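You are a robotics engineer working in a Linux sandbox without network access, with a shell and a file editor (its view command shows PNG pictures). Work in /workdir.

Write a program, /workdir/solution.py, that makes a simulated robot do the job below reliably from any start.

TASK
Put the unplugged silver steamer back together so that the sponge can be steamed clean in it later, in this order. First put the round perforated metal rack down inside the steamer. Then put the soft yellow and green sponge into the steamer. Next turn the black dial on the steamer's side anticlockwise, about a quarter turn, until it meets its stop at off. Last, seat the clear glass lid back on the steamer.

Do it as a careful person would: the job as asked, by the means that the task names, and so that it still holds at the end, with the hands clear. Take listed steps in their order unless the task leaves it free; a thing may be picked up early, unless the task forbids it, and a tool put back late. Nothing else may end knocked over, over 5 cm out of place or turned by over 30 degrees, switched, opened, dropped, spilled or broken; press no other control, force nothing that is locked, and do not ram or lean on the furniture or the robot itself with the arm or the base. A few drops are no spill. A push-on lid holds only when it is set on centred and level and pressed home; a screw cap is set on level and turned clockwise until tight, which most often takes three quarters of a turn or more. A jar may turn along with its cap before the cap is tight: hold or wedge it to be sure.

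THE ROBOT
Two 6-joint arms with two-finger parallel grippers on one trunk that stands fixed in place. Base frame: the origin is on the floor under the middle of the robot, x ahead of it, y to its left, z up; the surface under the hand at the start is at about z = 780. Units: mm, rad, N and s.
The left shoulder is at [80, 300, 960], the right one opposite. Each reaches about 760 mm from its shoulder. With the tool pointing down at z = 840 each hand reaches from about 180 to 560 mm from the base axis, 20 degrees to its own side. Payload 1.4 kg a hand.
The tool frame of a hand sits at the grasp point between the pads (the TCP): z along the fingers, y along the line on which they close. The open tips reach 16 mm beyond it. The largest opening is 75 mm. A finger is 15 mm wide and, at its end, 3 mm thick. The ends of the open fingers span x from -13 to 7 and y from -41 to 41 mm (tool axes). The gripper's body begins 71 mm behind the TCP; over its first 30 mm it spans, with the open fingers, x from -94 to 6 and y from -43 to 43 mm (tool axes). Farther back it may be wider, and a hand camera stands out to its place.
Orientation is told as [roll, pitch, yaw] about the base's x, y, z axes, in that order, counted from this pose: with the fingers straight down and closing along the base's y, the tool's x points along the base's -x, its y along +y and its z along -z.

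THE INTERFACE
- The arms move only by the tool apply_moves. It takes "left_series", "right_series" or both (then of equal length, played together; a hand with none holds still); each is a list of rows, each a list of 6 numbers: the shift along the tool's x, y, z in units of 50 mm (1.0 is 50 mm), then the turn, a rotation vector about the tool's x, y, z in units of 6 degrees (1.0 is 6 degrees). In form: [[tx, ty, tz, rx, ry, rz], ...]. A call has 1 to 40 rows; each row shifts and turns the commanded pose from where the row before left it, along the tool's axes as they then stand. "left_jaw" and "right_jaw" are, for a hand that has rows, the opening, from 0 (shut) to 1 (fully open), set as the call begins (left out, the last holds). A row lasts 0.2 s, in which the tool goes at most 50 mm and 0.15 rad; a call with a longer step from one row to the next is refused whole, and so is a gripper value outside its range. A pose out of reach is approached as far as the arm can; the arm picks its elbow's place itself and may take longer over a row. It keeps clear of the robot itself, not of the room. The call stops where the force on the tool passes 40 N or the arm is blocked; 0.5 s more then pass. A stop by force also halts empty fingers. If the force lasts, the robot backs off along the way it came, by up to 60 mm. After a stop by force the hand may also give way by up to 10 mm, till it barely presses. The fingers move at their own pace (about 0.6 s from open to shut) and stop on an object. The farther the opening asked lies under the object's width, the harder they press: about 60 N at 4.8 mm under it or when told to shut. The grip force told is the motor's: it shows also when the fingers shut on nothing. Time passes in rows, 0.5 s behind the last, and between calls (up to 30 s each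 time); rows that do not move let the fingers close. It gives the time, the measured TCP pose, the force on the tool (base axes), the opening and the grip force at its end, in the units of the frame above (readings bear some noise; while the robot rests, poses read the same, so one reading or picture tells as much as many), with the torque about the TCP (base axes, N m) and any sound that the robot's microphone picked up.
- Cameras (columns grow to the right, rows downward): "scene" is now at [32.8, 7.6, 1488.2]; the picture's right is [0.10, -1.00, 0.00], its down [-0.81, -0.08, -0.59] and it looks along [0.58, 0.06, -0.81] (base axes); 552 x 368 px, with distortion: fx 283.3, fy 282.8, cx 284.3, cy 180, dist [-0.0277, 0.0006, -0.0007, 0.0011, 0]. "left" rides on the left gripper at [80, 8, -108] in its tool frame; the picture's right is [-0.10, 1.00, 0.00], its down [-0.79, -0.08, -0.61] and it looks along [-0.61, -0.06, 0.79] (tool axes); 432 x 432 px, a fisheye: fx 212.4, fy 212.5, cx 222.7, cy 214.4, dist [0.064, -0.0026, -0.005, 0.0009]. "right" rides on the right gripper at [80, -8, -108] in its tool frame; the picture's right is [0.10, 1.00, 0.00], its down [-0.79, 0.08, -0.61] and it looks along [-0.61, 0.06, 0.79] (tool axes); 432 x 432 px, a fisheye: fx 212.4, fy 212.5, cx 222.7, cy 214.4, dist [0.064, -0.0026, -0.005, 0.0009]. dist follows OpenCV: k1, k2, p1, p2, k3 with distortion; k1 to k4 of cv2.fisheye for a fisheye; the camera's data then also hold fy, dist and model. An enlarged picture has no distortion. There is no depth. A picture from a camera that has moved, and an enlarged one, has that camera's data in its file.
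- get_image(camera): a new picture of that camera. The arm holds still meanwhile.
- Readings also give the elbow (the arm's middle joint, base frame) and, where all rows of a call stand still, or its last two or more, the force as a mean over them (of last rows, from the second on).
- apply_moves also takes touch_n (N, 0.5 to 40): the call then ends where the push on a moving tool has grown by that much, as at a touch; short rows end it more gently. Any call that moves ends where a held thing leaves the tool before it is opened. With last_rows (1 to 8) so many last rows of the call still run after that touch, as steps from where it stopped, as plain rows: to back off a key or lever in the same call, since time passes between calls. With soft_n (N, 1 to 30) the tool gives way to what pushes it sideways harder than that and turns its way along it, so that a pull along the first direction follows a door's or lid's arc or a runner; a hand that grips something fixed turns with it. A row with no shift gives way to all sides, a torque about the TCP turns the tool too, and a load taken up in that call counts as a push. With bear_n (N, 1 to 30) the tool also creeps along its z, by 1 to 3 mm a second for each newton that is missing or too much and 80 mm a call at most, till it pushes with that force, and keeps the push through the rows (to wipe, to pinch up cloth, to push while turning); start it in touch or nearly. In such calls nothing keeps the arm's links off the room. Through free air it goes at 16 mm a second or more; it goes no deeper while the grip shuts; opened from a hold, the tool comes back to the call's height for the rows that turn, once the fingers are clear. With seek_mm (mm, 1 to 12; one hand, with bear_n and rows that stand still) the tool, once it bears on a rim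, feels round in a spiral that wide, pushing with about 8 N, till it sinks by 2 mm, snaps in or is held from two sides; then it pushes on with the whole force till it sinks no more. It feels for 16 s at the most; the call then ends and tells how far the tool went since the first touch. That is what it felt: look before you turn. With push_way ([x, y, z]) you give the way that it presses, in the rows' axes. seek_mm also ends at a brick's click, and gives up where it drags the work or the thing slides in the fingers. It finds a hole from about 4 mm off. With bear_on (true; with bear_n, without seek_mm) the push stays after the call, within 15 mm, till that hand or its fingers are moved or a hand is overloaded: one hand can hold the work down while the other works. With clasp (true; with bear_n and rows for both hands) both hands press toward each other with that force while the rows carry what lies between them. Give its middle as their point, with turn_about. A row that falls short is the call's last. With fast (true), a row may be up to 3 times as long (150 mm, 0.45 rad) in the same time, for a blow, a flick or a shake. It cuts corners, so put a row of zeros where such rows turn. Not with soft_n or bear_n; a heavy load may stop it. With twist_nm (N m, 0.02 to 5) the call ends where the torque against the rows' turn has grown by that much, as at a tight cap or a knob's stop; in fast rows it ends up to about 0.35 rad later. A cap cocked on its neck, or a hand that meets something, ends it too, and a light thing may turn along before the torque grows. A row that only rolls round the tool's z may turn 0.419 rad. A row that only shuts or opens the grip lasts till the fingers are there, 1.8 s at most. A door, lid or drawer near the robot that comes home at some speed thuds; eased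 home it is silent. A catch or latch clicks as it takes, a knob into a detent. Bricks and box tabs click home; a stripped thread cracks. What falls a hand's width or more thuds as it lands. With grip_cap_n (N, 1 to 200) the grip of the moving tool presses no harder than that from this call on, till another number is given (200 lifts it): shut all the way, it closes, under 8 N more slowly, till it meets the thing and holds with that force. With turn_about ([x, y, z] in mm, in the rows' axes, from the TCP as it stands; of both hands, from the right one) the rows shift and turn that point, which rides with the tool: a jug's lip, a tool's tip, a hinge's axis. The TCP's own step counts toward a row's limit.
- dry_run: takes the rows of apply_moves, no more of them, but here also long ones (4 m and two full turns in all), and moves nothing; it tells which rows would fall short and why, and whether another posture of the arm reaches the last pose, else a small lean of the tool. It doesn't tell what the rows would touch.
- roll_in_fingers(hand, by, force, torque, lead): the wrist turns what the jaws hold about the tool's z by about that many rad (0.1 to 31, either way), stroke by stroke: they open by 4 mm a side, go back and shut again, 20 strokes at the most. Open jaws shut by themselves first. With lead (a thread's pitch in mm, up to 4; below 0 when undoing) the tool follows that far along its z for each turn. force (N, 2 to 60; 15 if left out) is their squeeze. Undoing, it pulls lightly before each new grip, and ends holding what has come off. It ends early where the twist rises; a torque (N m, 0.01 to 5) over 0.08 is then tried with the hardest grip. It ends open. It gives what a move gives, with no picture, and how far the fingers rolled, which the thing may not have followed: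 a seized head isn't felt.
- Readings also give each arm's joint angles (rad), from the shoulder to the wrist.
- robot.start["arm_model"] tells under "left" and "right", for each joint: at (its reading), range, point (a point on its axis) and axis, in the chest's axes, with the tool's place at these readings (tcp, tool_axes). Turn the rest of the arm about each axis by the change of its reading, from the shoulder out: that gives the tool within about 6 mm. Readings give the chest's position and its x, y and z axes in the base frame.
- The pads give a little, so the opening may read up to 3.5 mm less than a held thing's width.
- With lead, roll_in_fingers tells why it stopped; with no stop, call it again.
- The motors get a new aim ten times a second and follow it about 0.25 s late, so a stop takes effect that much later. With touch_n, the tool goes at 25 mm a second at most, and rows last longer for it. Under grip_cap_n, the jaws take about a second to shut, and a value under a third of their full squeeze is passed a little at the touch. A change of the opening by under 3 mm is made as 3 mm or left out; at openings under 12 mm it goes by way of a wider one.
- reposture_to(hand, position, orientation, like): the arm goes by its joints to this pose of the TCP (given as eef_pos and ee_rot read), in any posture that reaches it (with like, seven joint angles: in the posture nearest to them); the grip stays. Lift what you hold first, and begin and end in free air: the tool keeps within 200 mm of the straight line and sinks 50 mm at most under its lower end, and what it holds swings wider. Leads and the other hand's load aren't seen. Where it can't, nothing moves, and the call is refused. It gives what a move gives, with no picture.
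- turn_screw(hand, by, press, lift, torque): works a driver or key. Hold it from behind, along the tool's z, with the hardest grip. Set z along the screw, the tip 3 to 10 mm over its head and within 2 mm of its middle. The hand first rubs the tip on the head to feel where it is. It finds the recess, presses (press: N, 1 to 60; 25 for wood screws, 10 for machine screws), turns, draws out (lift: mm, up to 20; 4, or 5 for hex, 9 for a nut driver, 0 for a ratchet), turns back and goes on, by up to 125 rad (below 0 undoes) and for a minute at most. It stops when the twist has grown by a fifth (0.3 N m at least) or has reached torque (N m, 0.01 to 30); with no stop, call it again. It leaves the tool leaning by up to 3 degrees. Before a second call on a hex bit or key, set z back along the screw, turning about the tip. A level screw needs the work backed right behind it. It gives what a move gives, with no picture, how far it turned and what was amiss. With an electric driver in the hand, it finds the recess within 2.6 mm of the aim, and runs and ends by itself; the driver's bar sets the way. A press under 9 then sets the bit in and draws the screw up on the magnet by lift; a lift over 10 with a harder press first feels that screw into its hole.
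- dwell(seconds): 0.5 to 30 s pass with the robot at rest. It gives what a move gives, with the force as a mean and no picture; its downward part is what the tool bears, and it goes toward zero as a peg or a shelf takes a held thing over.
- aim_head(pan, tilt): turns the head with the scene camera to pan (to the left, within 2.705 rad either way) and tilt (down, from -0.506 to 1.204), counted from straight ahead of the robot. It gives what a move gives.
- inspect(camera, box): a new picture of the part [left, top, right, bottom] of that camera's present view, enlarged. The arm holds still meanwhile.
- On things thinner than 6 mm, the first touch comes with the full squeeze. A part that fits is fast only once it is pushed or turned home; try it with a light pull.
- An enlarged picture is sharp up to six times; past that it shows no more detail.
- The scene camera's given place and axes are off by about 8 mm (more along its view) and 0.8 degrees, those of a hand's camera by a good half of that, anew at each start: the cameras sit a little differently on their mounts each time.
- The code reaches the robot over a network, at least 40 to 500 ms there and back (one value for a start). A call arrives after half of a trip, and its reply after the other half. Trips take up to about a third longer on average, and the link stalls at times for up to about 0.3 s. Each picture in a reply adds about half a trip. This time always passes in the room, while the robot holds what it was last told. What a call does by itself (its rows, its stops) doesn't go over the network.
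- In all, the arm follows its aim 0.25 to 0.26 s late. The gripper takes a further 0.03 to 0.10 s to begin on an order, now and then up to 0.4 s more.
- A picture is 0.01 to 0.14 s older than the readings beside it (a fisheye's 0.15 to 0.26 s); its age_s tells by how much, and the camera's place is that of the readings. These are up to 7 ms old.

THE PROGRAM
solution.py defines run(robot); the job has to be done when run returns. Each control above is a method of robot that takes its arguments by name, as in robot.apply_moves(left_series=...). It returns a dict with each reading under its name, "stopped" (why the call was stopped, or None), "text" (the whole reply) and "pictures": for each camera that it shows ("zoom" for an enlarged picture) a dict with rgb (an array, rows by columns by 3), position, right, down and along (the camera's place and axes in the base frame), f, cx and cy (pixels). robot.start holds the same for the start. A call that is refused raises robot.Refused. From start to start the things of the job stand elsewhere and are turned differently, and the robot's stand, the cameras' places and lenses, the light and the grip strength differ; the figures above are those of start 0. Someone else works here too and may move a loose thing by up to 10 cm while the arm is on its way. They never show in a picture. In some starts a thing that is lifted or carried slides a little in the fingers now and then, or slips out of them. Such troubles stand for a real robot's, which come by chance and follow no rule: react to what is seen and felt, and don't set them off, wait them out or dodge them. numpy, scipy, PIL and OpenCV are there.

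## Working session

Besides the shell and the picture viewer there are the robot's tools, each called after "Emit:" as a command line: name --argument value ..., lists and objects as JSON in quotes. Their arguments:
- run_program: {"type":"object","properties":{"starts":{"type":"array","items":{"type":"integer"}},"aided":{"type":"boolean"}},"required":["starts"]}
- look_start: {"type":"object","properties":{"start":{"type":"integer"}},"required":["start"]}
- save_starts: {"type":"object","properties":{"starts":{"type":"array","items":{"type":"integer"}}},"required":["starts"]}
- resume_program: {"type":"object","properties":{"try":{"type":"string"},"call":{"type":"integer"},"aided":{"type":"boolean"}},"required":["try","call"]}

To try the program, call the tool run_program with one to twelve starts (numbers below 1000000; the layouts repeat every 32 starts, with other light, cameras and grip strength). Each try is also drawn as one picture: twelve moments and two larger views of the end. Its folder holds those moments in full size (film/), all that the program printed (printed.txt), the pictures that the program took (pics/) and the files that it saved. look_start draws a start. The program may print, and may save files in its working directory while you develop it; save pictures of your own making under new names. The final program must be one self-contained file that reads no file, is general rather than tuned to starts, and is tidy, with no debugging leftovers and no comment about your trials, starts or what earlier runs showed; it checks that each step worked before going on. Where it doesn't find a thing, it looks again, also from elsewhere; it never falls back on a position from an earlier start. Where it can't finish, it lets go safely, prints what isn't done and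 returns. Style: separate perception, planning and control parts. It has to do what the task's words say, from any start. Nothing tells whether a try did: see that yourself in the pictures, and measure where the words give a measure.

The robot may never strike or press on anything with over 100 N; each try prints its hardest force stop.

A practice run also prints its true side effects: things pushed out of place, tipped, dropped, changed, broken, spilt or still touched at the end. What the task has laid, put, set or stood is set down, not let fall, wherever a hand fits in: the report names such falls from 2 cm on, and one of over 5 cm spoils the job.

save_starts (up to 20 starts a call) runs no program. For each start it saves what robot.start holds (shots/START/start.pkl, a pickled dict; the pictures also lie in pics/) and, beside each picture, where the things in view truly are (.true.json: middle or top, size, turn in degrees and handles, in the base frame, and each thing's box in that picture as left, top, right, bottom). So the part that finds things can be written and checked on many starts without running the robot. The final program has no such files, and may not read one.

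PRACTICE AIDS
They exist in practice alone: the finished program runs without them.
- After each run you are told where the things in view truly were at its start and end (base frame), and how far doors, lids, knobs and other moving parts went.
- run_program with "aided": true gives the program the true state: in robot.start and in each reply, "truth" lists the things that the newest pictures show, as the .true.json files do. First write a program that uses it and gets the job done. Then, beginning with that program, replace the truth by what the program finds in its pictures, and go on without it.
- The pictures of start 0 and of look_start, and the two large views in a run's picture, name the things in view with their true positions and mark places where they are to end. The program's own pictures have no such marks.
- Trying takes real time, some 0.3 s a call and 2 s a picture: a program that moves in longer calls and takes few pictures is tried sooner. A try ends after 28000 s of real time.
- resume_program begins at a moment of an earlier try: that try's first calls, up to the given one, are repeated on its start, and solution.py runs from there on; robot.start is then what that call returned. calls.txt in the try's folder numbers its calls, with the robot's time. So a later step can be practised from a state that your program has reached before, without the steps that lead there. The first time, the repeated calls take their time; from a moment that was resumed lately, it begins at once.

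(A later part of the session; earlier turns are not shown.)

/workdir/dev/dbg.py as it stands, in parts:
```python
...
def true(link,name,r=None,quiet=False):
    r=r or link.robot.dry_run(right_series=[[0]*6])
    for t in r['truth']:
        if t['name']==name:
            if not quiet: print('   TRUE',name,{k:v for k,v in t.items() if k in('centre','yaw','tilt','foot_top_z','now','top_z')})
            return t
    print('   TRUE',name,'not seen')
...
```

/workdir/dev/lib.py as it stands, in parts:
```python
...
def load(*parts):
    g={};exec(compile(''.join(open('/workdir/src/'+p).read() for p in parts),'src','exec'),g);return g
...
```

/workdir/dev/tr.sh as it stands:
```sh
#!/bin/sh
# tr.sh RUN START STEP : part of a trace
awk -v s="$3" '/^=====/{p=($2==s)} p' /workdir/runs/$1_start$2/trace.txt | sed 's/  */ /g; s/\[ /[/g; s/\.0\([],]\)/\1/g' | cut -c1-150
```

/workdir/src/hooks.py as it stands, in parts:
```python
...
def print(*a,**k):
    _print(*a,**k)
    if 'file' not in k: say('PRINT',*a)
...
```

Emit:
run_program --starts '[61,62,34,32,36,38,41,45,49,55,48,53]' --aided true

```text
start 61: the program ran to its end; ended at 522 s after 186 calls; force stops 0; side effects: none; picture: runs/018_start61/film.png
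truly, at the start (base frame, mm): steaming rack middle [689.0, -141.0, 810.0], turned 169.0 degrees; food steamer middle [653.0, 100.0, 900.0], turned -90.0 degrees; sponge middle [484.0, -241.0, 796.0]; food steamer heat dial middle [538.0, 100.0, 832.0], turned to 120.0 degrees (shut 210.0, open 0.0); food steamer lid middle [424.0, 396.0, 811.0], turned -60.0 degrees; net mat middle [797.0, -442.0, 782.0], its own corners [[948.0, -580.0, 783.0], [951.0, -307.0, 781.0], [662.0, -289.0, 781.0], [643.0, -577.0, 782.0]], 100% lying open
truly, at the end (base frame, mm): steaming rack middle [658.0, 108.0, 873.0], turned 164.0 degrees; food steamer middle [653.0, 100.0, 900.0], turned -90.0 degrees; sponge middle [483.0, -240.0, 796.0]; food steamer heat dial middle [538.0, 100.0, 832.0], turned to 120.0 degrees (shut 210.0, open 0.0); food steamer lid middle [492.0, 327.0, 811.0], turned -61.0 degrees
truly, parts that move: food steamer heat dial turns from 210 (shut) to 0 (open) degrees: 120 at the start, 120 to 120 on the way, 120 at the end
Not done: the rack still leans by 48 degrees in the steamer.
put_sponge: something is in the way of the right hand
put_sponge: the right hand does not see the steamer where it was
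put_sponge: the right hand does not see the steamer where it was
put_sponge: the right hand does not see the steamer where it was
put_sponge: the right hand does not see the steamer where it was
put_sponge: the right hand does not see the steamer where it was
Not done: put the sponge in, turn the dial off, seat the lid.

start 62: the program ran to its end; ended at 457 s after 191 calls; force stops 0; side effects: sponge was dropped, not set down; sponge was let fall 7 cm into its place; picture: runs/018_start62/film.png
truly, at the start (base frame, mm): steaming rack middle [694.0, -281.0, 810.0], turned 11.0 degrees; food steamer middle [653.0, 0.0, 900.0], turned -90.0 degrees; sponge middle [481.0, -225.0, 796.0]; food steamer heat dial middle [538.0, 0.0, 832.0], turned to 120.0 degrees (shut 210.0, open 0.0); food steamer lid middle [427.0, 286.0, 811.0], turned -173.0 degrees
truly, at the end (base frame, mm): food steamer middle [652.0, -1.0, 900.0], turned -89.0 degrees; food steamer heat dial middle [537.0, -2.0, 832.0], turned to 210.0 degrees (shut 210.0, open 0.0); food steamer lid middle [653.0, 0.0, 1045.0], turned 134.0 degrees
truly, parts that move: food steamer heat dial turns from 210 (shut) to 0 (open) degrees: 120 at the start, 119 to 210 on the way, 210 at the end
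Not done: the rack still leans by 46 degrees in the steamer.

start 34: the program ran to its end; ended at 562 s after 202 calls; force stops 0; side effects: sponge was dropped, not set down; sponge was let fall 6 cm into its place; picture: runs/018_start34/film.png
truly, at the start (base frame, mm): steaming rack middle [653.0, -278.0, 810.0], turned -110.0 degrees; food steamer middle [648.0, -15.0, 900.0], turned -86.0 degrees; sponge middle [390.0, -214.0, 796.0]; food steamer heat dial middle [533.0, -23.0, 832.0], turned to 120.0 degrees (shut 210.0, open 0.0); food steamer lid middle [419.0, 298.0, 811.0], turned 168.0 degrees
truly, at the end (base frame, mm): food steamer middle [646.0, -16.0, 900.0], turned -85.0 degrees; food steamer heat dial middle [532.0, -25.0, 832.0], turned to 209.9 degrees (shut 210.0, open 0.0); food steamer lid middle [648.0, -17.0, 1045.0], turned 103.0 degrees
truly, parts that move: food steamer heat dial turns from 210 (shut) to 0 (open) degrees: 120 at the start, 118.6 to 210 on the way, 209.9 at the end
Not done: the rack still leans by 45 degrees in the steamer.

start 32: the program ran to its end; ended at 234 s after 90 calls; force stops 0; side effects: none; picture: runs/018_start32/film.png
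truly, at the start (base frame, mm): steaming rack middle [671.0, -267.0, 810.0], turned -23.0 degrees; food steamer middle [607.0, 17.0, 900.0], turned -8.0 degrees; sponge middle [418.0, -193.0, 796.0]; food steamer heat dial middle [591.0, -97.0, 832.0], turned to 120.0 degrees (shut 210.0, open 0.0); food steamer lid middle [428.0, 296.0, 811.0], turned 19.0 degrees
truly, at the end (base frame, mm): steaming rack middle [645.0, -269.0, 810.0], turned -5.0 degrees; food steamer middle [607.0, 17.0, 900.0], turned -8.0 degrees; sponge middle [418.0, -193.0, 796.0]; food steamer heat dial middle [591.0, -97.0, 832.0], turned to 120.0 degrees (shut 210.0, open 0.0); food steamer lid middle [428.0, 296.0, 811.0], turned 19.0 degrees
truly, parts that move: food steamer heat dial turns from 210 (shut) to 0 (open) degrees: 120 at the start, 120 to 120 on the way, 120 at the end
put_rack: the right hand does not reach into the steamer
put_rack: the right hand does not reach into the steamer
put_rack: the right hand does not reach into the steamer
put_rack: the right hand does not reach into the steamer
put_rack: the right hand does not reach into the steamer
put_rack: the right hand does not reach into the steamer
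Not done: put the rack in, put the sponge in, turn the dial off, seat the lid.

start 36: the program ran to its end; ended at 385 s after 186 calls; force stops 0; side effects: none; picture: runs/018_start36/film.png
truly, at the start (base frame, mm): steaming rack middle [578.0, -312.0, 810.0], turned 88.0 degrees; food steamer middle [553.0, -50.0, 900.0], turned -90.0 degrees; sponge middle [312.0, -297.0, 796.0]; food steamer heat dial middle [438.0, -50.0, 832.0], turned to 120.0 degrees (shut 210.0, open 0.0); food steamer lid middle [487.0, 233.0, 811.0], turned 69.0 degrees; net mat middle [697.0, -592.0, 782.0], its own corners [[848.0, -730.0, 783.0], [851.0, -457.0, 781.0], [562.0, -439.0, 781.0], [543.0, -727.0, 782.0]], 100% lying open
truly, at the end (base frame, mm): food steamer middle [552.0, -50.0, 900.0], turned -91.0 degrees; food steamer heat dial middle [437.0, -49.0, 832.0], turned to 210.0 degrees (shut 210.0, open 0.0); food steamer lid middle [551.0, -49.0, 1045.0], turned 22.0 degrees
truly, parts that move: food steamer heat dial turns from 210 (shut) to 0 (open) degrees: 120 at the start, 119.1 to 210 on the way, 210 at the end
put_lid: the fingers missed the lid
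put_lid: the fingers missed the lid

start 38: the program ran to its end; ended at 334 s after 157 calls; force stops 0; side effects: none; picture: runs/018_start38/film.png
truly, at the start (base frame, mm): steaming rack middle [502.0, -279.0, 810.0], turned 86.0 degrees; food steamer middle [492.0, -13.0, 900.0], turned -99.0 degrees; sponge middle [319.0, -213.0, 796.0]; food steamer heat dial middle [378.0, 5.0, 832.0], turned to 120.0 degrees (shut 210.0, open 0.0); food steamer lid middle [488.0, 299.0, 811.0], turned -85.0 degrees; net mat middle [697.0, -542.0, 782.0], its own corners [[848.0, -680.0, 783.0], [851.0, -407.0, 781.0], [562.0, -389.0, 781.0], [543.0, -677.0, 782.0]], 100% lying open; food steamer plug middle [720.0, -80.0, 801.0], turned 90.0 degrees; raw flower cracker middle [828.0, 220.0, 786.0]
truly, at the end (base frame, mm): food steamer middle [492.0, -13.0, 900.0], turned -99.0 degrees; food steamer heat dial middle [378.0, 5.0, 832.0], turned to 210.0 degrees (shut 210.0, open 0.0); food steamer lid middle [493.0, -14.0, 1045.0], turned -54.0 degrees
truly, parts that move: food steamer heat dial turns from 210 (shut) to 0 (open) degrees: 120 at the start, 120 to 210 on the way, 210 at the end

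start 41: the program ran to its end; ended at 472 s after 178 calls; force stops 0; side effects: none; picture: runs/018_start41/film.png
truly, at the start (base frame, mm): steaming rack middle [581.0, -235.0, 810.0], turned -175.0 degrees; food steamer middle [530.0, 38.0, 900.0], turned -13.0 degrees; sponge middle [323.0, -331.0, 796.0]; food steamer heat dial middle [505.0, -75.0, 832.0], turned to 120.0 degrees (shut 210.0, open 0.0); food steamer lid middle [411.0, 318.0, 811.0], turned 84.0 degrees; food steamer cord middle [704.0, 78.0, 792.0]; net mat middle [697.0, -542.0, 782.0], its own corners [[848.0, -680.0, 783.0], [851.0, -407.0, 781.0], [562.0, -389.0, 781.0], [543.0, -677.0, 782.0]], 100% lying open; raw flower cracker middle [828.0, 220.0, 786.0]
truly, at the end (base frame, mm): food steamer middle [530.0, 38.0, 900.0], turned -13.0 degrees; food steamer heat dial middle [505.0, -75.0, 832.0], turned to 209.8 degrees (shut 210.0, open 0.0); food steamer lid middle [529.0, 39.0, 1045.0], turned 124.0 degrees
truly, parts that move: food steamer heat dial turns from 210 (shut) to 0 (open) degrees: 120 at the start, 118.9 to 210 on the way, 209.8 at the end

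start 45: the program ran to its end; ended at 408 s after 174 calls; force stops 0; side effects: sponge was let fall 2 cm into its place; picture: runs/018_start45/film.png
truly, at the start (base frame, mm): steaming rack middle [597.0, -358.0, 810.0], turned 84.0 degrees; food steamer middle [445.0, -47.0, 900.0], turned -142.0 degrees; sponge middle [321.0, -351.0, 796.0]; food steamer heat dial middle [375.0, 44.0, 832.0], turned to 120.0 degrees (shut 210.0, open 0.0); food steamer lid middle [374.0, 239.0, 811.0], turned -89.0 degrees; net mat middle [697.0, -592.0, 782.0], its own corners [[848.0, -730.0, 783.0], [851.0, -457.0, 781.0], [562.0, -439.0, 781.0], [543.0, -727.0, 782.0]], 100% lying open
truly, at the end (base frame, mm): food steamer middle [443.0, -48.0, 900.0], turned -141.0 degrees; food steamer heat dial middle [370.0, 42.0, 832.0], turned to 210.0 degrees (shut 210.0, open 0.0); food steamer lid middle [446.0, -47.0, 1045.0], turned -41.0 degrees
truly, parts that move: food steamer heat dial turns from 210 (shut) to 0 (open) degrees: 120 at the start, 117.5 to 210 on the way, 210 at the end
turn_dial: the fingers missed the dial's bar

start 49: the program ran to its end; ended at 552 s after 221 calls; force stops 0; side effects: sponge was dropped, not set down; sponge was let fall 11 cm into its place; picture: runs/018_start49/film.png
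truly, at the start (base frame, mm): steaming rack middle [662.0, -306.0, 810.0], turned 3.0 degrees; food steamer middle [607.0, 11.0, 900.0], turned -90.0 degrees; sponge middle [509.0, -347.0, 796.0]; food steamer heat dial middle [492.0, 11.0, 832.0], turned to 120.0 degrees (shut 210.0, open 0.0); food steamer lid middle [494.0, 290.0, 811.0], turned 172.0 degrees
truly, at the end (base frame, mm): food steamer middle [604.0, 10.0, 900.0], turned -89.0 degrees; food steamer heat dial middle [489.0, 9.0, 832.0], turned to 209.7 degrees (shut 210.0, open 0.0); food steamer lid middle [602.0, 11.0, 1045.0], turned 138.0 degrees
truly, parts that move: food steamer heat dial turns from 210 (shut) to 0 (open) degrees: 120 at the start, 118.2 to 210 on the way, 209.7 at the end
Not done: the rack still leans by 15 degrees in the steamer.
put_lid: the fingers missed the lid

start 55: the program ran to its end; ended at 508 s after 227 calls; force stops 5, the hardest at 40 N; side effects: none; picture: runs/018_start55/film.png
truly, at the start (base frame, mm): steaming rack middle [616.0, -226.0, 810.0], turned 169.0 degrees; food steamer middle [626.0, 26.0, 900.0], turned -91.0 degrees; sponge middle [374.0, -233.0, 796.0]; food steamer heat dial middle [511.0, 28.0, 832.0], turned to 120.0 degrees (shut 210.0, open 0.0); food steamer lid middle [416.0, 350.0, 811.0], turned -2.0 degrees; net mat middle [747.0, -492.0, 782.0], its own corners [[898.0, -630.0, 783.0], [901.0, -357.0, 781.0], [612.0, -339.0, 781.0], [593.0, -627.0, 782.0]], 100% lying open
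truly, at the end (base frame, mm): steaming rack middle [645.0, 11.0, 873.0], turned -163.0 degrees; food steamer middle [626.0, 26.0, 900.0], turned -92.0 degrees; sponge middle [374.0, -233.0, 796.0]; food steamer heat dial middle [510.0, 29.0, 832.0], turned to 120.0 degrees (shut 210.0, open 0.0); food steamer lid middle [416.0, 350.0, 811.0], turned -2.0 degrees
truly, parts that move: food steamer heat dial turns from 210 (shut) to 0 (open) degrees: 120 at the start, 120 to 120 on the way, 120 at the end
put_rack: the left hand does not see the steamer where it was
put_rack: the left hand does not see the steamer where it was
put_rack: the left hand does not see the steamer where it was
put_rack: the left hand does not see the steamer where it was
put_rack: the left hand does not see the steamer where it was
put_rack: the left arm fell short: stopped in row 5 (left hand): the force on the tool passed its limit at 40 N (the readings are from after the stop); the commanded pose is now the measured one
Not done: put the rack in, put the sponge in, turn the dial off, seat the lid.

start 48: the program ran to its end; ended at 487 s after 180 calls; force stops 0; side effects: none; picture: runs/018_start48/film.png
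truly, at the start (base frame, mm): steaming rack middle [626.0, -234.0, 810.0], turned -106.0 degrees; food steamer middle [603.0, 50.0, 900.0], turned -90.0 degrees; sponge middle [340.0, -209.0, 796.0]; food steamer heat dial middle [488.0, 50.0, 832.0], turned to 120.0 degrees (shut 210.0, open 0.0); food steamer lid middle [394.0, 334.0, 811.0], turned 160.0 degrees; net mat middle [747.0, -492.0, 782.0], its own corners [[898.0, -630.0, 783.0], [901.0, -357.0, 781.0], [612.0, -339.0, 781.0], [593.0, -627.0, 782.0]], 100% lying open
truly, at the end (base frame, mm): food steamer middle [602.0, 49.0, 900.0], turned -89.0 degrees; food steamer heat dial middle [486.0, 47.0, 832.0], turned to 209.7 degrees (shut 210.0, open 0.0); food steamer lid middle [598.0, 51.0, 1045.0], turned 90.0 degrees
truly, parts that move: food steamer heat dial turns from 210 (shut) to 0 (open) degrees: 120 at the start, 118.8 to 210 on the way, 209.7 at the end
put_rack: the rack is not to be seen in the fingers

start 53: the program ran to its end; ended at 549 s after 203 calls; force stops 0; side effects: sponge was let fall 2 cm into its place; picture: runs/018_start53/film.png
truly, at the start (base frame, mm): steaming rack middle [611.0, -284.0, 810.0], turned 34.0 degrees; food steamer middle [603.0, 0.0, 900.0], turned -90.0 degrees; sponge middle [355.0, -220.0, 796.0]; food steamer heat dial middle [488.0, 0.0, 832.0], turned to 120.0 degrees (shut 210.0, open 0.0); food steamer lid middle [355.0, 227.0, 811.0], turned 95.0 degrees; net mat middle [747.0, -542.0, 782.0], its own corners [[898.0, -680.0, 783.0], [901.0, -407.0, 781.0], [612.0, -389.0, 781.0], [593.0, -677.0, 782.0]], 100% lying open
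truly, at the end (base frame, mm): food steamer middle [603.0, 0.0, 900.0], turned -90.0 degrees; food steamer heat dial middle [488.0, 0.0, 832.0], turned to 210.0 degrees (shut 210.0, open 0.0); food steamer lid middle [602.0, 3.0, 1045.0], turned 6.0 degrees
truly, parts that move: food steamer heat dial turns from 210 (shut) to 0 (open) degrees: 120 at the start, 118.7 to 210 on the way, 210 at the end
Not done: the rack still leans by 21 degrees in the steamer.
```

```bash
cd /workdir; python dev/sm.py 018 0 2>&1 | cut -c1-250; dev/tr.sh 018 62 put_rack | sed -n '/plan_rack_entry/,$p' | cut -c1-170 | tail -n +12
```

```text
32 pot [607  17] moved 0 rack [38, -286, 810] t0.0 sponge [-189, -210, 796] t dial 120.0 lid [-179, 279, 811] t0.0
34 pot [648 -15] moved 2 rack [7, -14, 873] t45.0 .63/44(45) .78/44(45) .77/45(45) .62/45(45) .67/44(45) .75/45(45) .79/45(45) sponge [-15, 25, 917] t dial 209.9 lid [2, -1, 1045] t0.0
36 pot [553 -50] moved 1 rack [1, -2, 865] t0.0 .61/44(45) .88/2(0) sponge [-13, -6, 911] t dial 210.0 lid [-1, 1, 1045] t0.0
38 pot [492 -13] moved 0 rack [1, -2, 865] t0.0 .69/44(45) .89/1(0) sponge [-13, -16, 911] t dial 210.0 lid [1, -1, 1045] t0.0
41 pot [530  38] moved 0 rack [0, -3, 865] t0.0 .59/54(57) .59/44(45) .88/2(0) sponge [-12, -7, 911] t dial 209.8 lid [-1, 1, 1045] t0.0
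45 pot [445 -47] moved 2 rack [1, -2, 865] t0.0 .69/44(45) .92/2(0) sponge [-11, -5, 911] t dial 210.0 lid [3, 1, 1045] t0.0
48 pot [603  50] moved 1 rack [1, -1, 865] t0.0 .54/48(45) .75/2(0) sponge [19, -25, 911] t dial 209.7 lid [-4, 2, 1045] t0.0
49 pot [607  11] moved 3 rack [5, -13, 870] t16.0 .58/44(45) .65/39(45) .68/44(45) .58/44(45) .83/17(18) .84/15(16) sponge [-4, 23, 907] t dial 209.7 lid [-2, 1, 1045] t0.0
53 pot [603   0] moved 0 rack [8, -8, 873] t45.0 .73/48(45) .84/18(21) .83/17(21) .90/21(21) .89/20(21) sponge [-35, 18, 889] t dial 210.0 lid [-1, 3, 1045] t0.0
55 pot [626  26] moved 0 rack [19, -15, 873] t45.0 .73/50(45) .75/50(45) .75/51(45) .86/45(45) .86/45(45) .76/52(45) .76/49(45) .87/45(45) .86/45(45) .74/51(45) sponge [-252, -259, 796] t dial 120.0 lid [-210, 324, 811] t0.0
61 pot [653 100] moved 0 rack [5, 8, 873] t46.0 .52/45(45) .49/48(46) .56/49(46) .50/48(46) sponge [-170, -340, 796] t dial 120.0 lid [-161, 227, 811] t0.0
62 pot [653   0] moved 1 rack [16, -17, 873] t46.0 .80/45(45) .81/46(46) .79/46(46) .69/46(46) .72/46(46) sponge [-17, 33, 877] t dial 210.0 lid [1, 1, 1045] t0.0
 plan_rack_entry 9 [638.2 14.4 921.3] yaw 22 tilt 85.0 high -61 hold [49.1 0. 34.4]
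 TRUE rack c [661, -9, 1140] y 31.0 t 85
 38 r lower_rack<put_rack [617 3 1194][29 9 2] lag [0 -3 1] 0.4 sag [0 -1 0 -2 0 0] F [4 4 2] op 2.6
 TRUE rack c [659, -13, 1101] y 31.0 t 85
 39 r lower<lower_rack [620 2 1155][29 15 2] lag [1 0 2] 0.6 sag [0 -1 0 -1 0 0] F [-9 -4 -4] op 2.6
 TRUE rack c [662, -14, 1048] y 32.0 t 85
 40 r lower<lower_rack [629 5 1104][30 21 2] lag [-1 1 -5] 0.7 sag [0 -1 0 -2 0 0] F [8 4 3] op 2.6
 TRUE rack c [660, -15, 981] y 33.0 t 85
 41 r lower<lower_rack [634 8 1038][31 28 3] lag [0 0 3] 0.2 sag [0 -1 0 -1 0 0] F [3 2 1] op 2.6
 TRUE rack c [660, -15, 923] y 34.0 t 85
 42 r lower<lower_rack [639 11 980][31 34 3] lag [-1 0 1] 0.2 sag [0 -1 0 -1 0 0] F [4 3 0] op 2.6
 TRUE rack c [661, -15, 912] y 34.0 t 85
 43 r lower_rack<put_rack [640 12 968][31 34 3] lag [-1 -1 5] 0.2 sag [0 -1 0 -1 0 0] F [-4 -1 -2] op 2.6
 TRUE rack c [666, -15, 911] y 37.0 t 83
 44 r jaw let_go<lower_rack [641 13 973][31 33 3] op 14.4
 TRUE rack c [668, -18, 909] y 41.0 t 81
 45 r jaw lower_rack<put_rack [642 13 972][31 33 3] op 27.4
 TRUE rack c [669, -20, 873] y 44.0 t 45
 46 r leave<lower_rack [612 -1 1217][29 6 3] lag [4 1 -21] 3.0 sag [0 -1 0 -1 0 0] F [-6 -4 -6] op 27.4
 47 r go<rest [232 -627 1008][-63 60 -1] lag [1 0 2] 0.6 sag [0 0 0 0 0 0] F [3 -2 2] op 27.4
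 48 l go<look_inside [584 1 1050][-7 52 139] lag [0 0 9] 0.9 sag [0 0 0 0 0 0] F [3 -2 1] op 0.0
 49 fit steamer sight<check_steamer 0.43 [653.8 -2.8 1024.9] yaw 178 tilt 0.6 high 54 off [10. -6. 5.] [0. -0. -3.]
 rack_inside 0.80 [647.4 -0.4 892.7] yaw 13 tilt 45.1 high -56 rel [16. -21.5 -148.5]
 plan_rack_push 84 [658 -41 988][18 40 39]
 plan_rack_push 63 [665 -43 967][11 38 -37]
 plan_rack_push 84 [666 -49 988][10 39 32]
 plan_rack_push 73 [656 -33 977][-13 35 -66]
 plan_rack_push 70 [664 -44 973][-14 35 -79]
 plan_rack_push 70 [668 -46 974][-18 34 -84]
 plan_rack_push 73 [656 -33 977][-13 35 -66]
 plan_rack_push 70 [664 -44 973][-14 35 -79]
 plan_rack_push 70 [668 -46 974][-18 34 -84]
 52 l go<level_rack [647 -16 1061][-11 30 -70] lag [-2 1 11] 0.7 sag [0 0 0 0 0 0] F [-8 4 -4] op 0.0
 53 fit steamer sight<check_steamer 0.51 [642. 6.9 1016.5] yaw -174 tilt 0.3 high 134 off [-1. 3. -3.] [0. 0. 5.]
 plan_rack_push 72 [656 -33 976][-13 36 -66]
 plan_rack_push 98 [662 -31 1001][-44 33 69]
 plan_rack_push 67 [668 -46 971][-20 35 -86]
 54 l level_rack<put_rack [661 -42 967][-12 35 -74] lag [2 0 7] 0.8 sag [0 0 0 0 0 0] F [-8 5 0] op 0.0
 55 l level_rack<put_rack [670 -47 978][-20 34 -86] lag [-1 0 -7] 1.1 sag [0 0 0 0 0 0] F [7 -4 1] op 0.0
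 TRUE rack c [669, -19, 873] y 44.0 t 46
 56 l level_rack<put_rack [667 -45 965][-20 36 -86] lag [1 -1 3] 0.5 sag [0 0 0 0 0 0] F [-5 2 -1] op 0.0
 57 l leave<level_rack [646 -18 1082][-13 29 -71] lag [0 -1 -6] 0.8 sag [0 0 0 0 0 0] F [-4 0 0] op 0.0
 58 l go<look_inside [580 3 1047][-9 51 137] lag [1 0 12] 1.5 sag [0 0 0 0 0 0] F [-2 3 -2] op 0.0
 59 fit steamer sight<check_steamer 0.43 [643.6 -2.7 1023.5] yaw 179 tilt 0.5 high -57 off [0. -6. 3.] [-0. -0. -2.]
 rack_inside 0.81 [646.1 1.1 892.9] yaw 12 tilt 45.5 high -57 rel [14.5 -20.3 -148.1]
 plan_rack_push 96 [659 -44 1002][39 47 -88]
 plan_rack_push 83 [661 -45 988][14 40 37]
 plan_rack_push 83 [665 -50 988][9 39 32]
 plan_rack_push 88 [665 -15 990][-61 30 63]
 plan_rack_push 99 [661 -32 1001][-42 32 69]
 plan_rack_push 69 [667 -47 973][-19 34 -84]
 plan_rack_push 88 [665 -15 990][-61 30 63]
 plan_rack_push 99 [661 -32 1001][-42 32 69]
 plan_rack_push 69 [667 -47 973][-19 34 -84]
 62 l go<level_rack [644 -13 1074][-13 29 -68] lag [1 0 -2] 0.1 sag [0 0 0 0 0 0] F [-9 4 -4] op 0.0
 63 fit steamer sight<check_steamer 0.50 [642.3 8.2 1019.1] yaw -176 tilt 0.2 high 97 off [-1. 5. -1.] [0. 0. 3.]
 plan_rack_push 71 [655 -33 975][-14 36 -66]
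 plan_rack_push 67 [663 -45 970][-16 36 -80]
 plan_rack_push 66 [667 -47 970][-21 35 -86]
 64 l level_rack<put_rack [658 -35 972][-12 36 -66] lag [0 0 5] 0.6 sag [0 0 0 0 0 0] F [7 -3 2] op 0.0
 65 l level_rack<put_rack [666 -46 969][-21 36 -86] lag [1 -1 1] 0.4 sag [0 0 0 0 0 0] F [-5 3 -2] op 0.0
 66 l level_rack<put_rack [668 -47 969][-20 35 -86] lag [-1 0 -2] 0.6 sag [0 0 0 0 0 0] F [-11 5 -1] op 0.0
 67 l level_rack<put_rack [667 -47 959][-21 36 -86] lag [0 0 5] 0.2 sag [0 0 0 0 0 0] F [4 -2 1] op 0.0
 TRUE rack c [668, -18, 873] y 44.0 t 46
 68 l leave<level_rack [645 -17 1084][-15 28 -68] lag [0 -1 -10] 1.1 sag [0 0 0 0 0 0] F [-7 3 -2] op 0.0
 69 l go<look_inside [582 2 1047][-9 51 137] lag [0 0 12] 1.5 sag [0 0 0 0 0 0] F [5 -4 1] op 0.0
 70 fit steamer sight<check_steamer 0.42 [643.2 -2.4 1019. ] yaw 178 tilt 0.2 high 168 off [-0. -6. -1.] [0. 0. -3.]
 rack_inside 0.79 [646.9 1.1 894.8] yaw 12 tilt 45.7 high -57 rel [15.5 -20.3 -146.1]
 plan_rack_push 95 [659 -35 1000][-3 42 68]
 plan_rack_push 97 [662 -39 1002][-6 41 65]
 plan_rack_push 60 [669 -50 964][6 37 -50]
 plan_rack_push 94 [657 -24 997][-44 34 68]
 plan_rack_push 69 [663 -45 973][-15 35 -79]
 plan_rack_push 70 [667 -47 973][-20 34 -84]
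 73 l go<rest [235 628 1011][61 60 0] lag [-2 -1 -1] 0.5 sag [0 0 0 0 0 0] F [3 3 1] op 0.0
 74 r go<look_inside [584 6 1061][9 51 -137] lag [-1 -1 -2] 0.3 sag [0 0 0 0 0 0] F [4 3 3] op 0.0
 75 fit steamer sight<check_steamer 0.65 [650.9 12.3 1033.2] yaw -178 tilt 3.0 high -23 off [8. 9. 13.] [-1. -3. 1.]
 rack_inside 0.69 [646.7 2.6 895.1] yaw 15 tilt 45.7 high -53 rel [16.3 -18. -145.9]
 plan_rack_push 97 [661 -34 1001][-2 40 66]
 plan_rack_push 86 [663 -45 990][16 38 39]
 plan_rack_push 100 [670 -47 1004][-5 39 66]
 78 r go<level_rack [647 -15 1068][2 34 68] lag [-1 -1 5] 0.6 sag [0 0 0 0 0 0] F [-3 -1 -2] op 0.0
 79 fit steamer sight<check_steamer 0.40 [641.5 -5.1 1018.8] yaw -176 tilt 0.9 high -164 off [-2. -9. -1.] [-0. 1. 3.]
 plan_rack_push 60 [663 -37 965][12 38 -38]
 plan_rack_push 98 [664 -39 1002][-4 40 65]
 plan_rack_push 101 [671 -53 1006][29 44 -88]
 81 r level_rack<put_rack [661 -40 1001][35 45 -87] lag [0 -1 3] 0.3 sag [0 0 0 0 0 0] F [6 3 4] op 0.0
 82 r level_rack<put_rack [670 -53 1005][29 44 -89] lag [1 0 1] 0.2 sag [0 0 0 0 0 0] F [-8 -4 -3] op 0.0
 83 r level_rack<put_rack [671 -52 1005][29 44 -88] lag [0 0 -2] 0.4 sag [0 0 0 0 0 0] F [-2 -2 0] op 0.0
 84 r level_rack<put_rack [672 -53 1003][29 44 -88] lag [-2 0 -2] 0.9 sag [0 0 0 0 0 0] F [-10 -5 -2] op 0.0
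 85 r level_rack<put_rack [671 -51 1003][29 44 -88] lag [-1 -2 -6] 1.0 sag [0 0 0 1 0 0] F [10 4 5] op 0.0
 87 r leave<level_rack [648 -5 1065][1 33 68] lag [-1 -2 10] 0.6 sag [0 0 0 0 0 0] F [10 4 2] op 0.0
 88 r go<look_inside [582 6 1048][7 51 -136] lag [0 0 11] 1.3 sag [0 0 0 0 0 0] F [7 6 2] op 0.0
 89 fit steamer sight<check_steamer 0.65 [644.9 10.3 1012.9] yaw -180 tilt 0.4 high -65 off [2. 7. -7.] [-0. -0. -1.]
 rack_inside 0.72 [647.4 3. 904.6] yaw 14 tilt 45.6 high -53 rel [16.9 -17.6 -136.4]
 92 r go<rest [234 -626 1010][-62 60 0] lag [-1 -1 0] 0.1 sag [0 0 0 0 0 0] F [3 -6 3] op 0.0
PRINT Not done: the rack still leans by 46 degrees in the steamer.
```

```bash
cd /workdir; for s in 53 49 48; do echo == $s; dev/tr.sh 018 $s put_rack | sed -n '/jaw let_go/,$p' | grep -v 'fit steamer\|go<' | cut -c1-150; done
```

```text
== 53
 TRUE rack c [620, -23, 905] y 47.0 t 74
 54 r jaw lower_rack<put_rack [609 3 964][40 45 16] op 28.4
 TRUE rack c [623, -20, 873] y 54.0 t 45
 55 r leave<lower_rack [584 -9 1197][33 20 12] lag [0 -1 -8] 1.4 sag [0 0 0 -1 0 0] F [-6 -3 -5] op 28.4
 rack_inside 0.73 [611.5 -4. 893.1] yaw 23 tilt 48.2 high -44 rel [26.3 -24.1 -146.9]
 plan_rack_push 36 [626 -33 943][15 51 -67]
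 plan_rack_push 83 [627 -33 989][-4 48 60]
 plan_rack_push 91 [632 -44 997][13 47 53]
 plan_rack_push 71 [631 -14 975][-66 38 61]
 plan_rack_push 39 [631 -39 945][-13 47 -95]
 plan_rack_push 40 [634 -40 946][-14 47 -96]
 plan_rack_push 71 [631 -14 975][-66 38 61]
 plan_rack_push 39 [631 -39 945][-13 47 -95]
 plan_rack_push 40 [634 -40 946][-14 47 -96]
 plan_rack_push 32 [628 -35 938][-8 53 -90]
 plan_rack_push 29 [630 -37 936][-9 53 -95]
 plan_rack_push 29 [635 -42 936][-12 52 -98]
 64 l level_rack<put_rack [631 -36 966][-6 49 -90] lag [1 1 2] 0.2 sag [0 0 0 0 0 0] F [-11 6 -2] op 0.0
 TRUE rack c [623, -18, 873] y 59.0 t 31
 65 l level_rack<put_rack [637 -46 942][-13 51 -99] lag [-2 3 -7] 1.3 sag [0 0 0 0 0 0] F [2 0 1] op 0.0
 TRUE rack c [617, -12, 871] y 61.0 t 21
 66 l level_rack<put_rack [634 -40 930][-11 53 -98] lag [1 -2 2] 0.8 sag [0 0 0 1 0 0] F [5 -2 2] op 0.0
 67 l leave<level_rack [611 -20 1071][-5 40 -81] lag [-1 0 0] 0.3 sag [0 0 0 0 0 0] F [-9 6 -4] op 0.0
 rack_inside 0.84 [601.5 -2.3 900.7] yaw 22 tilt 18.0 high -50 rel [6.1 -14. -147.8]
 plan_rack_push 83 [627 -27 989][7 49 59]
 plan_rack_push 84 [632 -29 990][2 48 61]
 plan_rack_push 86 [643 -41 993][29 53 -101]
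 plan_rack_push 30 [630 -29 937][3 56 -84]
 plan_rack_push 29 [635 -32 937][1 56 -87]
 plan_rack_push 29 [642 -37 936][-3 55 -90]
 plan_rack_push 30 [630 -29 937][3 56 -84]
 plan_rack_push 29 [635 -32 937][1 56 -87]
 plan_rack_push 29 [642 -37 936][-3 55 -90]
 plan_rack_push 35 [633 -32 941][-3 51 -90]
 plan_rack_push 35 [635 -33 941][-4 51 -92]
 plan_rack_push 46 [650 -22 951][-67 43 82]
 77 l level_rack<put_rack [648 -27 952][-69 41 80] lag [0 0 4] 0.4 sag [0 0 0 0 0 0] F [-11 5 -3] op 0.0
 78 l level_rack<put_rack [648 -22 940][-68 44 81] lag [2 0 12] 1.5 sag [0 0 0 0 0 0] F [11 -4 -1] op 0.0
 79 l level_rack<put_rack [652 -22 951][-66 43 83] lag [-2 0 -3] 0.7 sag [0 -1 -1 0 0 0] F [9 -4 2] op 0.0
 80 l level_rack<put_rack [649 -22 941][-67 44 81] lag [1 0 5] 0.7 sag [0 -1 0 0 0 0] F [8 -3 1] op 0.0
 82 l leave<level_rack [605 -19 1071][-7 44 -94] lag [1 0 -6] 0.3 sag [0 0 0 0 0 0] F [4 -2 1] op 0.0
 rack_inside 0.83 [599.9 -1.1 897. ] yaw 22 tilt 17.2 high -49 rel [4.4 -12.5 -151.7]
 plan_rack_push 29 [633 -29 936][20 53 -79]
 plan_rack_push 86 [637 -37 993][34 53 -92]
 plan_rack_push 25 [643 -37 932][13 52 -92]
 plan_rack_push 29 [630 -28 937][4 57 -84]
 plan_rack_push 29 [636 -32 936][1 56 -86]
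 plan_rack_push 36 [649 -27 943][-54 54 89]
 rack_inside 0.90 [607.5 0.1 898. ] yaw 20 tilt 20.6 high -40 rel [14.4 -11.3 -150.1]
 plan_rack_push 32 [631 -30 939][16 51 -78]
 plan_rack_push 88 [634 -39 995][35 52 -89]
 plan_rack_push 29 [641 -39 936][10 50 -89]
 plan_rack_push 84 [626 -28 990][3 47 61]
 plan_rack_push 85 [631 -31 991][-1 47 62]
 plan_rack_push 88 [637 -34 993][-10 44 65]
 95 r level_rack<put_rack [639 -33 989][-8 44 65] lag [-2 -1 3] 0.5 sag [0 0 0 0 0 0] F [-5 -2 -1] op 0.0
 96 r level_rack<put_rack [634 -34 990][-10 45 64] lag [3 0 4] 0.8 sag [0 0 0 1 0 0] F [-6 -3 -2] op 0.0
 97 r level_rack<put_rack [638 -35 992][-10 44 65] lag [-1 1 -1] 0.8 sag [0 0 0 0 0 0] F [7 3 1] op 0.0
 98 r level_rack<put_rack [638 -33 990][-10 44 65] lag [-1 -1 -2] 0.7 sag [0 0 0 0 0 0] F [8 6 5] op 0.0
 99 r level_rack<put_rack [634 -33 989][-10 45 64] lag [2 -1 -4] 0.4 sag [0 0 0 1 0 0] F [6 4 4] op 0.0
 101 r leave<level_rack [614 -17 1080][12 37 -84] lag [-1 -1 -4] 0.8 sag [0 0 0 0 0 0] F [-4 -3 -2] op 0.0
 rack_inside 0.89 [607.6 0.1 898.2] yaw 19 tilt 20.5 high -40 rel [14.3 -11.4 -149.9]
PRINT Not done: the rack still leans by 21 degrees in the steamer.
== 49
 TRUE rack c [618, -18, 904] y 27.0 t 75
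 53 r jaw lower_rack<put_rack [605 22 970][39 43 11] op 28.6
 TRUE rack c [616, -15, 873] y 26.0 t 45
 54 r leave<lower_rack [578 8 1196][33 17 8] lag [3 0 -6] 0.8 sag [0 -1 0 0 0 0] F [9 4 5] op 28.6
 rack_inside 0.58 [600.2 16.3 893. ] yaw -7 tilt 44.3 high -77 rel [3.7 -25.8 -148.5]
 plan_rack_push 50 [609 -23 955][1 44 -41]
 plan_rack_push 86 [609 -33 993][26 56 -91]
 plan_rack_push 70 [609 -39 975][49 45 29]
 plan_rack_push 40 [606 -25 946][-20 50 -80]
 plan_rack_push 32 [610 -31 939][-24 51 -95]
 plan_rack_push 84 [613 -27 988][-58 41 66]
 rack_inside 0.65 [603.3 16.5 892.8] yaw -12 tilt 39.0 high -78 rel [6. -23.6 -150.5]
 plan_rack_push 80 [601 -23 985][-8 44 13]
 plan_rack_push 83 [603 -30 990][-7 48 32]
 plan_rack_push 86 [605 -36 992][-7 50 44]
 plan_rack_push 79 [600 -20 987][12 58 80]
 plan_rack_push 70 [604 -34 976][11 50 -36]
 plan_rack_push 87 [608 -42 995][19 59 -99]
 67 r level_rack<put_rack [607 -29 985][24 58 -91] lag [-1 -4 5] 0.2 sag [0 0 0 0 0 0] F [6 4 4] op 0.0
 68 r level_rack<put_rack [604 -41 996][20 59 -98] lag [3 -1 -1] 0.7 sag [0 -1 0 1 0 0] F [8 6 3] op 0.0
 69 r level_rack<put_rack [610 -40 995][19 58 -99] lag [-3 -1 -3] 1.1 sag [0 0 0 0 0 0] F [7 5 4] op 0.0
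 70 r leave<level_rack [593 16 1069][1 37 40] lag [1 -2 4] 0.4 sag [0 0 0 0 0 0] F [-6 -4 -4] op 0.0
 rack_inside 0.68 [604.6 16.3 892.9] yaw -8 tilt 44.4 high -75 rel [8.7 -25.7 -148.5]
 plan_rack_push 27 [606 -25 934][-19 57 -86]
 plan_rack_push 19 [609 -31 926][-29 58 -103]
 plan_rack_push 16 [611 -37 923][-31 58 -110]
 plan_rack_push 82 [603 -25 989][1 50 39]
 plan_rack_push 46 [609 -30 952][-5 45 -49]
 plan_rack_push 65 [609 -35 970][-5 44 -43]
 rack_inside 0.58 [598.7 15.9 894.2] yaw -7 tilt 44.3 high -78 rel [1.7 -26.2 -147.3]
 plan_rack_push 35 [608 -25 942][-18 53 -83]
 plan_rack_push 78 [611 -21 984][-53 45 63]
 plan_rack_push 27 [613 -36 934][-24 54 -102]
 plan_rack_push 46 [604 -20 953][-18 49 -69]
 plan_rack_push 33 [611 -31 939][-23 51 -94]
 plan_rack_push 33 [612 -36 939][-25 51 -97]
 82 l level_rack<put_rack [605 -24 964][-23 48 -77] lag [0 -1 1] 0.4 sag [0 0 0 0 0 0] F [0 1 1] op 0.0
 TRUE rack c [616, -13, 873] y 31.0 t 32
 83 l level_rack<put_rack [614 -38 946][-25 49 -97] lag [-2 2 -7] 1.3 sag [0 0 0 0 0 0] F [-3 2 0] op 0.0
 TRUE rack c [613, -6, 871] y 31.0 t 21
 84 l level_rack<put_rack [612 -36 933][-25 51 -98] lag [1 0 3] 0.3 sag [0 0 0 0 0 0] F [0 1 2] op 0.0
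 TRUE rack c [613, -4, 871] y 31.0 t 18
 85 l level_rack<put_rack [612 -35 930][-24 51 -97] lag [1 0 4] 0.3 sag [0 0 0 0 0 0] F [-10 5 -1] op 0.0
 86 l leave<level_rack [592 -1 1069][-18 42 -79] lag [2 0 0] 0.5 sag [0 0 0 0 0 0] F [-4 3 -1] op 0.0
 rack_inside 0.83 [599.5 16.2 898.7] yaw -10 tilt 17.2 high -80 rel [-0.2 -14.1 -150. ]
 plan_rack_push 49 [610 -23 954][3 45 -42]
 plan_rack_push 73 [610 -33 979][17 48 -33]
 plan_rack_push 90 [614 -40 997][26 57 -97]
 plan_rack_push 38 [609 -25 945][-18 51 -81]
 plan_rack_push 31 [612 -31 937][-22 52 -95]
 plan_rack_push 30 [613 -35 937][-24 52 -99]
 plan_rack_push 38 [609 -25 945][-18 51 -81]
 plan_rack_push 31 [612 -31 937][-22 52 -95]
 plan_rack_push 30 [613 -35 937][-24 52 -99]
 plan_rack_push 41 [608 -24 947][-18 50 -80]
 plan_rack_push 49 [607 -28 955][-15 47 -65]
 plan_rack_push 33 [614 -35 939][-23 51 -97]
 94 l level_rack<put_rack [610 -37 939][-27 51 -100] lag [1 -1 5] 0.7 sag [0 0 0 0 0 0] F [-9 5 -1] op 0.0
 TRUE rack c [612, -3, 870] y 31.0 t 17
 95 l level_rack<put_rack [615 -35 940][-24 50 -97] lag [-2 0 -1] 0.7 sag [0 0 0 0 0 0] F [-10 6 -2] op 0.0
 TRUE rack c [612, -2, 870] y 30.0 t 16
 96 l level_rack<put_rack [612 -35 932][-23 51 -98] lag [1 0 4] 0.4 sag [0 0 0 0 0 0] F [-9 5 -2] op 0.0
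 97 l level_rack<put_rack [613 -35 935][-23 51 -97] lag [1 0 -2] 0.2 sag [0 -1 0 0 0 0] F [-2 2 0] op 0.0
 98 l level_rack<put_rack [613 -36 934][-23 51 -97] lag [0 0 -4] 0.5 sag [0 0 -1 0 0 0] F [-1 0 1] op 0.0
 99 l leave<level_rack [598 -4 1075][-22 42 -91] lag [2 0 -1] 0.3 sag [0 0 0 0 0 0] F [0 0 -1] op 0.0
 rack_inside 0.84 [600.1 17. 900.4] yaw -11 tilt 15.1 high -81 rel [0.2 -12.3 -148.5]
PRINT Not done: the rack still leans by 15 degrees in the steamer.
== 48
 TRUE rack c [619, 26, 907] y -131.0 t 79
 66 r jaw lower_rack<put_rack [598 54 976][39 38 8] op 27.5
 TRUE rack c [615, 26, 873] y -89.0 t 45
 67 r leave<lower_rack [573 38 1210][35 12 6] lag [6 1 -15] 1.2 sag [0 -2 1 0 0 0] F [4 3 2] op 27.5
 rack_inside 0.54 [604.3 43. 894.8] yaw 5 tilt 47.5 high -64 rel [14.2 -28.8 -145.5]
 plan_rack_push 89 [613 3 996][39 53 -89]
 plan_rack_push 91 [613 0 997][9 47 53]
 plan_rack_push 60 [617 -1 964][2 39 -44]
 plan_rack_push 71 [617 20 977][-60 47 65]
 plan_rack_push 75 [616 11 981][-47 47 61]
 plan_rack_push 15 [621 -3 923][-23 58 -111]
 plan_rack_push 71 [617 20 977][-60 47 65]
 plan_rack_push 75 [616 11 981][-47 47 61]
 plan_rack_push 15 [621 -3 923][-23 58 -111]
 plan_rack_push 21 [615 8 929][-15 60 -92]
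 plan_rack_push 15 [618 3 923][-17 61 -104]
 plan_rack_push 13 [621 -4 921][-23 60 -110]
 76 l level_rack<put_rack [616 4 970][-15 56 -96] lag [0 1 0] 0.3 sag [0 0 0 0 0 0] F [-1 0 0] op 0.0
 TRUE rack c [608, 42, 869] y -82.0 t 11
 77 l level_rack<put_rack [621 -5 922][-24 59 -110] lag [0 1 -1] 0.6 sag [0 0 0 0 0 0] F [-12 5 -2] op 0.0
 TRUE rack c [605, 49, 865] y -83.0 t 0
 78 l level_rack<put_rack [619 -3 913][-23 61 -110] lag [2 0 5] 0.7 sag [0 0 0 0 0 0] F [-7 4 0] op 0.0
 79 l leave<level_rack [597 34 1072][-9 48 -87] lag [2 -1 2] 0.7 sag [0 0 0 0 0 0] F [2 -1 1] op 0.0
 rack_inside 0.75 [604.1 50. 894.8] yaw -5 tilt 1.6 high -17 rel [5.1 -2.2 -155.2]
```

```bash
cd /workdir; grep -B3 -A3 'TRUE steamer' runs/016_start8/trace.txt | cut -c1-170 | sed -n 1,60p; dev/tr.sh 018 55 put_rack | grep -B6 -A6 'passed its limit' | cut -c1-170 | head -40; python - <<'E'
import json
for s in range(32):
    t={}
    for c in('left','right','scene'):
        for x in json.load(open(f'/workdir/shots/{s}/pics/000_{c}.true.json'))['things']: t[x['name']]=x
    print(s,t['food steamer']['centre'][:2],t['food steamer']['yaw'],{k:(v['centre'],v.get('size')) for k,v in t.items() if 'cord' in k or 'plug' in k},[k for k in t if 'steam' not in k and k!='sponge'])
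E
```

```text
    mount_error (array([-1.2,  2.6,  1.1]), 0.7623450415475028)
    mount_error (array([ 5.3, -1.1, -4.8]), 0.8964155742100307)
      TRUE rack c [575.0, -337.0, 810.0] y 82.0 t 0
      TRUE steamer c [468.0, -57.0, 900.0] y -91.0 t 0
      TRUE sponge c [418.0, -398.0, 796.0]
      TRUE dial c [353.0, -56.0, 832.0] n 120.0
      TRUE lid c [408.0, 250.0, 811.0] y 0.0 t 0
--
      TRUE rack c [487.0, -76.0, 900.0] y -176.0 t 69
  42 r lower_rack<put_rack [486 -69 974][72 58 42] lag [  0   0 -15] 1.9 sag [0 0 0 0 0 0] F [4 0 8] op 2.6
      TRUE rack c [490.0, -76.0, 898.0] y -176.0 t 67
      TRUE steamer c [469.0, -57.0, 900.0] y -91.0 t 0
      TRUE dial c [353.0, -56.0, 833.0] n 120.0
  43 r jaw lower_rack<put_rack [486 -68 973][72 57 41] op 14.3
      TRUE rack c [492.0, -76.0, 898.0] y -176.0 t 66
      TRUE steamer c [470.0, -57.0, 901.0] y -91.0 t 1
      TRUE dial c [354.0, -56.0, 835.0] n 120.0
  44 r jaw lower_rack<put_rack [486 -64 975][71 57 40] op 27.9
      TRUE rack c [484.0, -78.0, 873.0] y 179.0 t 45
      TRUE steamer c [468.0, -57.0, 900.0] y -91.0 t 0
      TRUE dial c [353.0, -56.0, 832.0] n 120.0
  45 r leave<lower_rack [ 462  -85 1192][51 35 25] lag [ 1 -1 -7] 1.9 sag [0 0 0 0 0 0] F [-5  0 -5] op 28.2
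  46 r go<rest [ 234 -626 1009][-62  60   0] lag [0 0 1] 0.3 sag [0 0 0 0 0 0] F [ 2 -1  2] op 28.2
--
  117 l leave<rest [338 -64 835][22  8 85] lag [0 0 0] 0.1 sag [0 0 0 0 0 0] F [-1 -6 -2] op 24.5
PRINT turn_dial: the left arm fell short: out of reach
      TRUE rack c [513.0, -45.0, 865.0] y 161.0 t 0
      TRUE steamer c [514.0, -46.0, 900.0] y -97.0 t 0
      TRUE sponge c [501.0, -46.0, 911.0]
      TRUE dial c [400.0, -32.0, 832.0] n 188.3
  119 l go<rest [232 629 996][61 62 -1] lag [ 1 -3 14] 1.8 sag [0 0 0 0 0 0] F [ 1 -1 -2] op 24.5
 215 l go<level_rack [642 25 1058][-46 29 63] lag [-2 -2 14] 1.5 sag [0 0 0 0 0 0] F [-4 1 -4] op 0.0
 216 fit steamer sight<check_steamer 0.27 [621.8 35.5 1014. ] yaw 180 tilt 5.9 high -35 off [-8. 11. -6.] [-3. -5. 1.]
 plan_rack_push 57 [660 -1 962][3 46 -68]
 plan_rack_push 41 [678 10 946][-58 46 83]
 plan_rack_push 39 [676 -9 945][4 48 -92]
 218 l level_rack<put_rack [661 2 956][13 44 -67] lag [-1 -4 9] 0.5 sag [0 0 0 0 0 0] F [-12 7 -3] op 0.0
 !! 219 stopped in row 5 (left hand): the force on the tool passed its limit at 40 N (the readings are from after the stop); the commanded pose is now
 219 l level_rack<put_rack [660 -4 941][12 47 -73] lag [0 0 0] 0.1 sag [0 0 0 0 0 0] F [7 -5 3] op 0.0
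PRINT put_rack: the left arm fell short: stopped in row 5 (left hand): the force on the tool passed its limit at 40 N (the readings are from after the
0 [607.0, 17.0] -8.0 {} []
1 [415.0, -40.0] -8.0 {'food steamer cord': ([617.0, -12.0, 788.0], None), 'food steamer plug': ([723.0, -130.0, 801.0], [36.0, 40.0, 43.0])} ['net mat']
2 [648.0, -15.0] -86.0 {} []
3 [503.0, 0.0] -90.0 {'food steamer cord': ([715.0, 27.0, 793.0], None)} ['net mat', 'raw flower cracker']
4 [553.0, -50.0] -90.0 {} ['net mat']
5 [489.0, 51.0] -14.0 {'food steamer cord': ([696.0, 100.0, 789.0], None)} ['net mat']
6 [492.0, -13.0] -99.0 {'food steamer plug': ([720.0, -80.0, 801.0], [36.0, 40.0, 43.0])} ['net mat', 'raw flower cracker']
7 [420.0, -73.0] -8.0 {'food steamer cord': ([624.0, -18.0, 789.0], None)} []
8 [468.0, -57.0] -91.0 {} ['net mat']
9 [530.0, 38.0] -13.0 {'food steamer cord': ([704.0, 78.0, 792.0], None)} ['net mat', 'raw flower cracker']
10 [526.0, -24.0] -19.0 {'food steamer cord': ([729.0, 53.0, 792.0], None), 'food steamer plug': ([771.0, -80.0, 801.0], [36.0, 40.0, 43.0])} ['net mat']
11 [581.0, -26.0] -87.0 {} []
12 [594.0, -11.0] -24.0 {} []
13 [445.0, -47.0] -142.0 {} ['net mat']
14 [591.0, -8.0] -100.0 {} ['net mat']
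15 [587.0, 40.0] -72.0 {'food steamer plug': ([770.0, -80.0, 801.0], [36.0, 40.0, 43.0])} ['net mat']
16 [603.0, 50.0] -90.0 {} ['net mat']
17 [607.0, 11.0] -90.0 {} []
18 [603.0, 50.0] -90.0 {} ['net mat']
19 [589.0, -69.0] -75.0 {} []
20 [591.0, 44.0] -91.0 {} ['net mat']
21 [603.0, 0.0] -90.0 {} ['net mat']
22 [549.0, -9.0] -15.0 {'food steamer cord': ([737.0, 61.0, 792.0], None)} ['net mat']
23 [626.0, 26.0] -91.0 {} ['net mat']
24 [567.0, -51.0] -87.0 {} []
25 [503.0, 0.0] -90.0 {'food steamer cord': ([715.0, 27.0, 793.0], None)} ['net mat', 'raw flower cracker']
26 [486.0, -21.0] -29.0 {'food steamer cord': ([717.0, 47.0, 791.0], None), 'food steamer plug': ([771.0, -80.0, 801.0], [36.0, 40.0, 43.0])} ['net mat']
27 [553.0, 50.0] -90.0 {'food steamer plug': ([721.0, -30.0, 801.0], [36.0, 40.0, 43.0]), 'food steamer cord': ([765.0, 77.0, 793.0], None)} ['net mat', 'raw flower cracker']
28 [500.0, -27.0] -83.0 {} ['net mat', 'raw flower cracker']
29 [653.0, 100.0] -90.0 {} ['net mat']
30 [653.0, 0.0] -90.0 {} []
31 [565.0, 51.0] -89.0 {} ['net mat']
```

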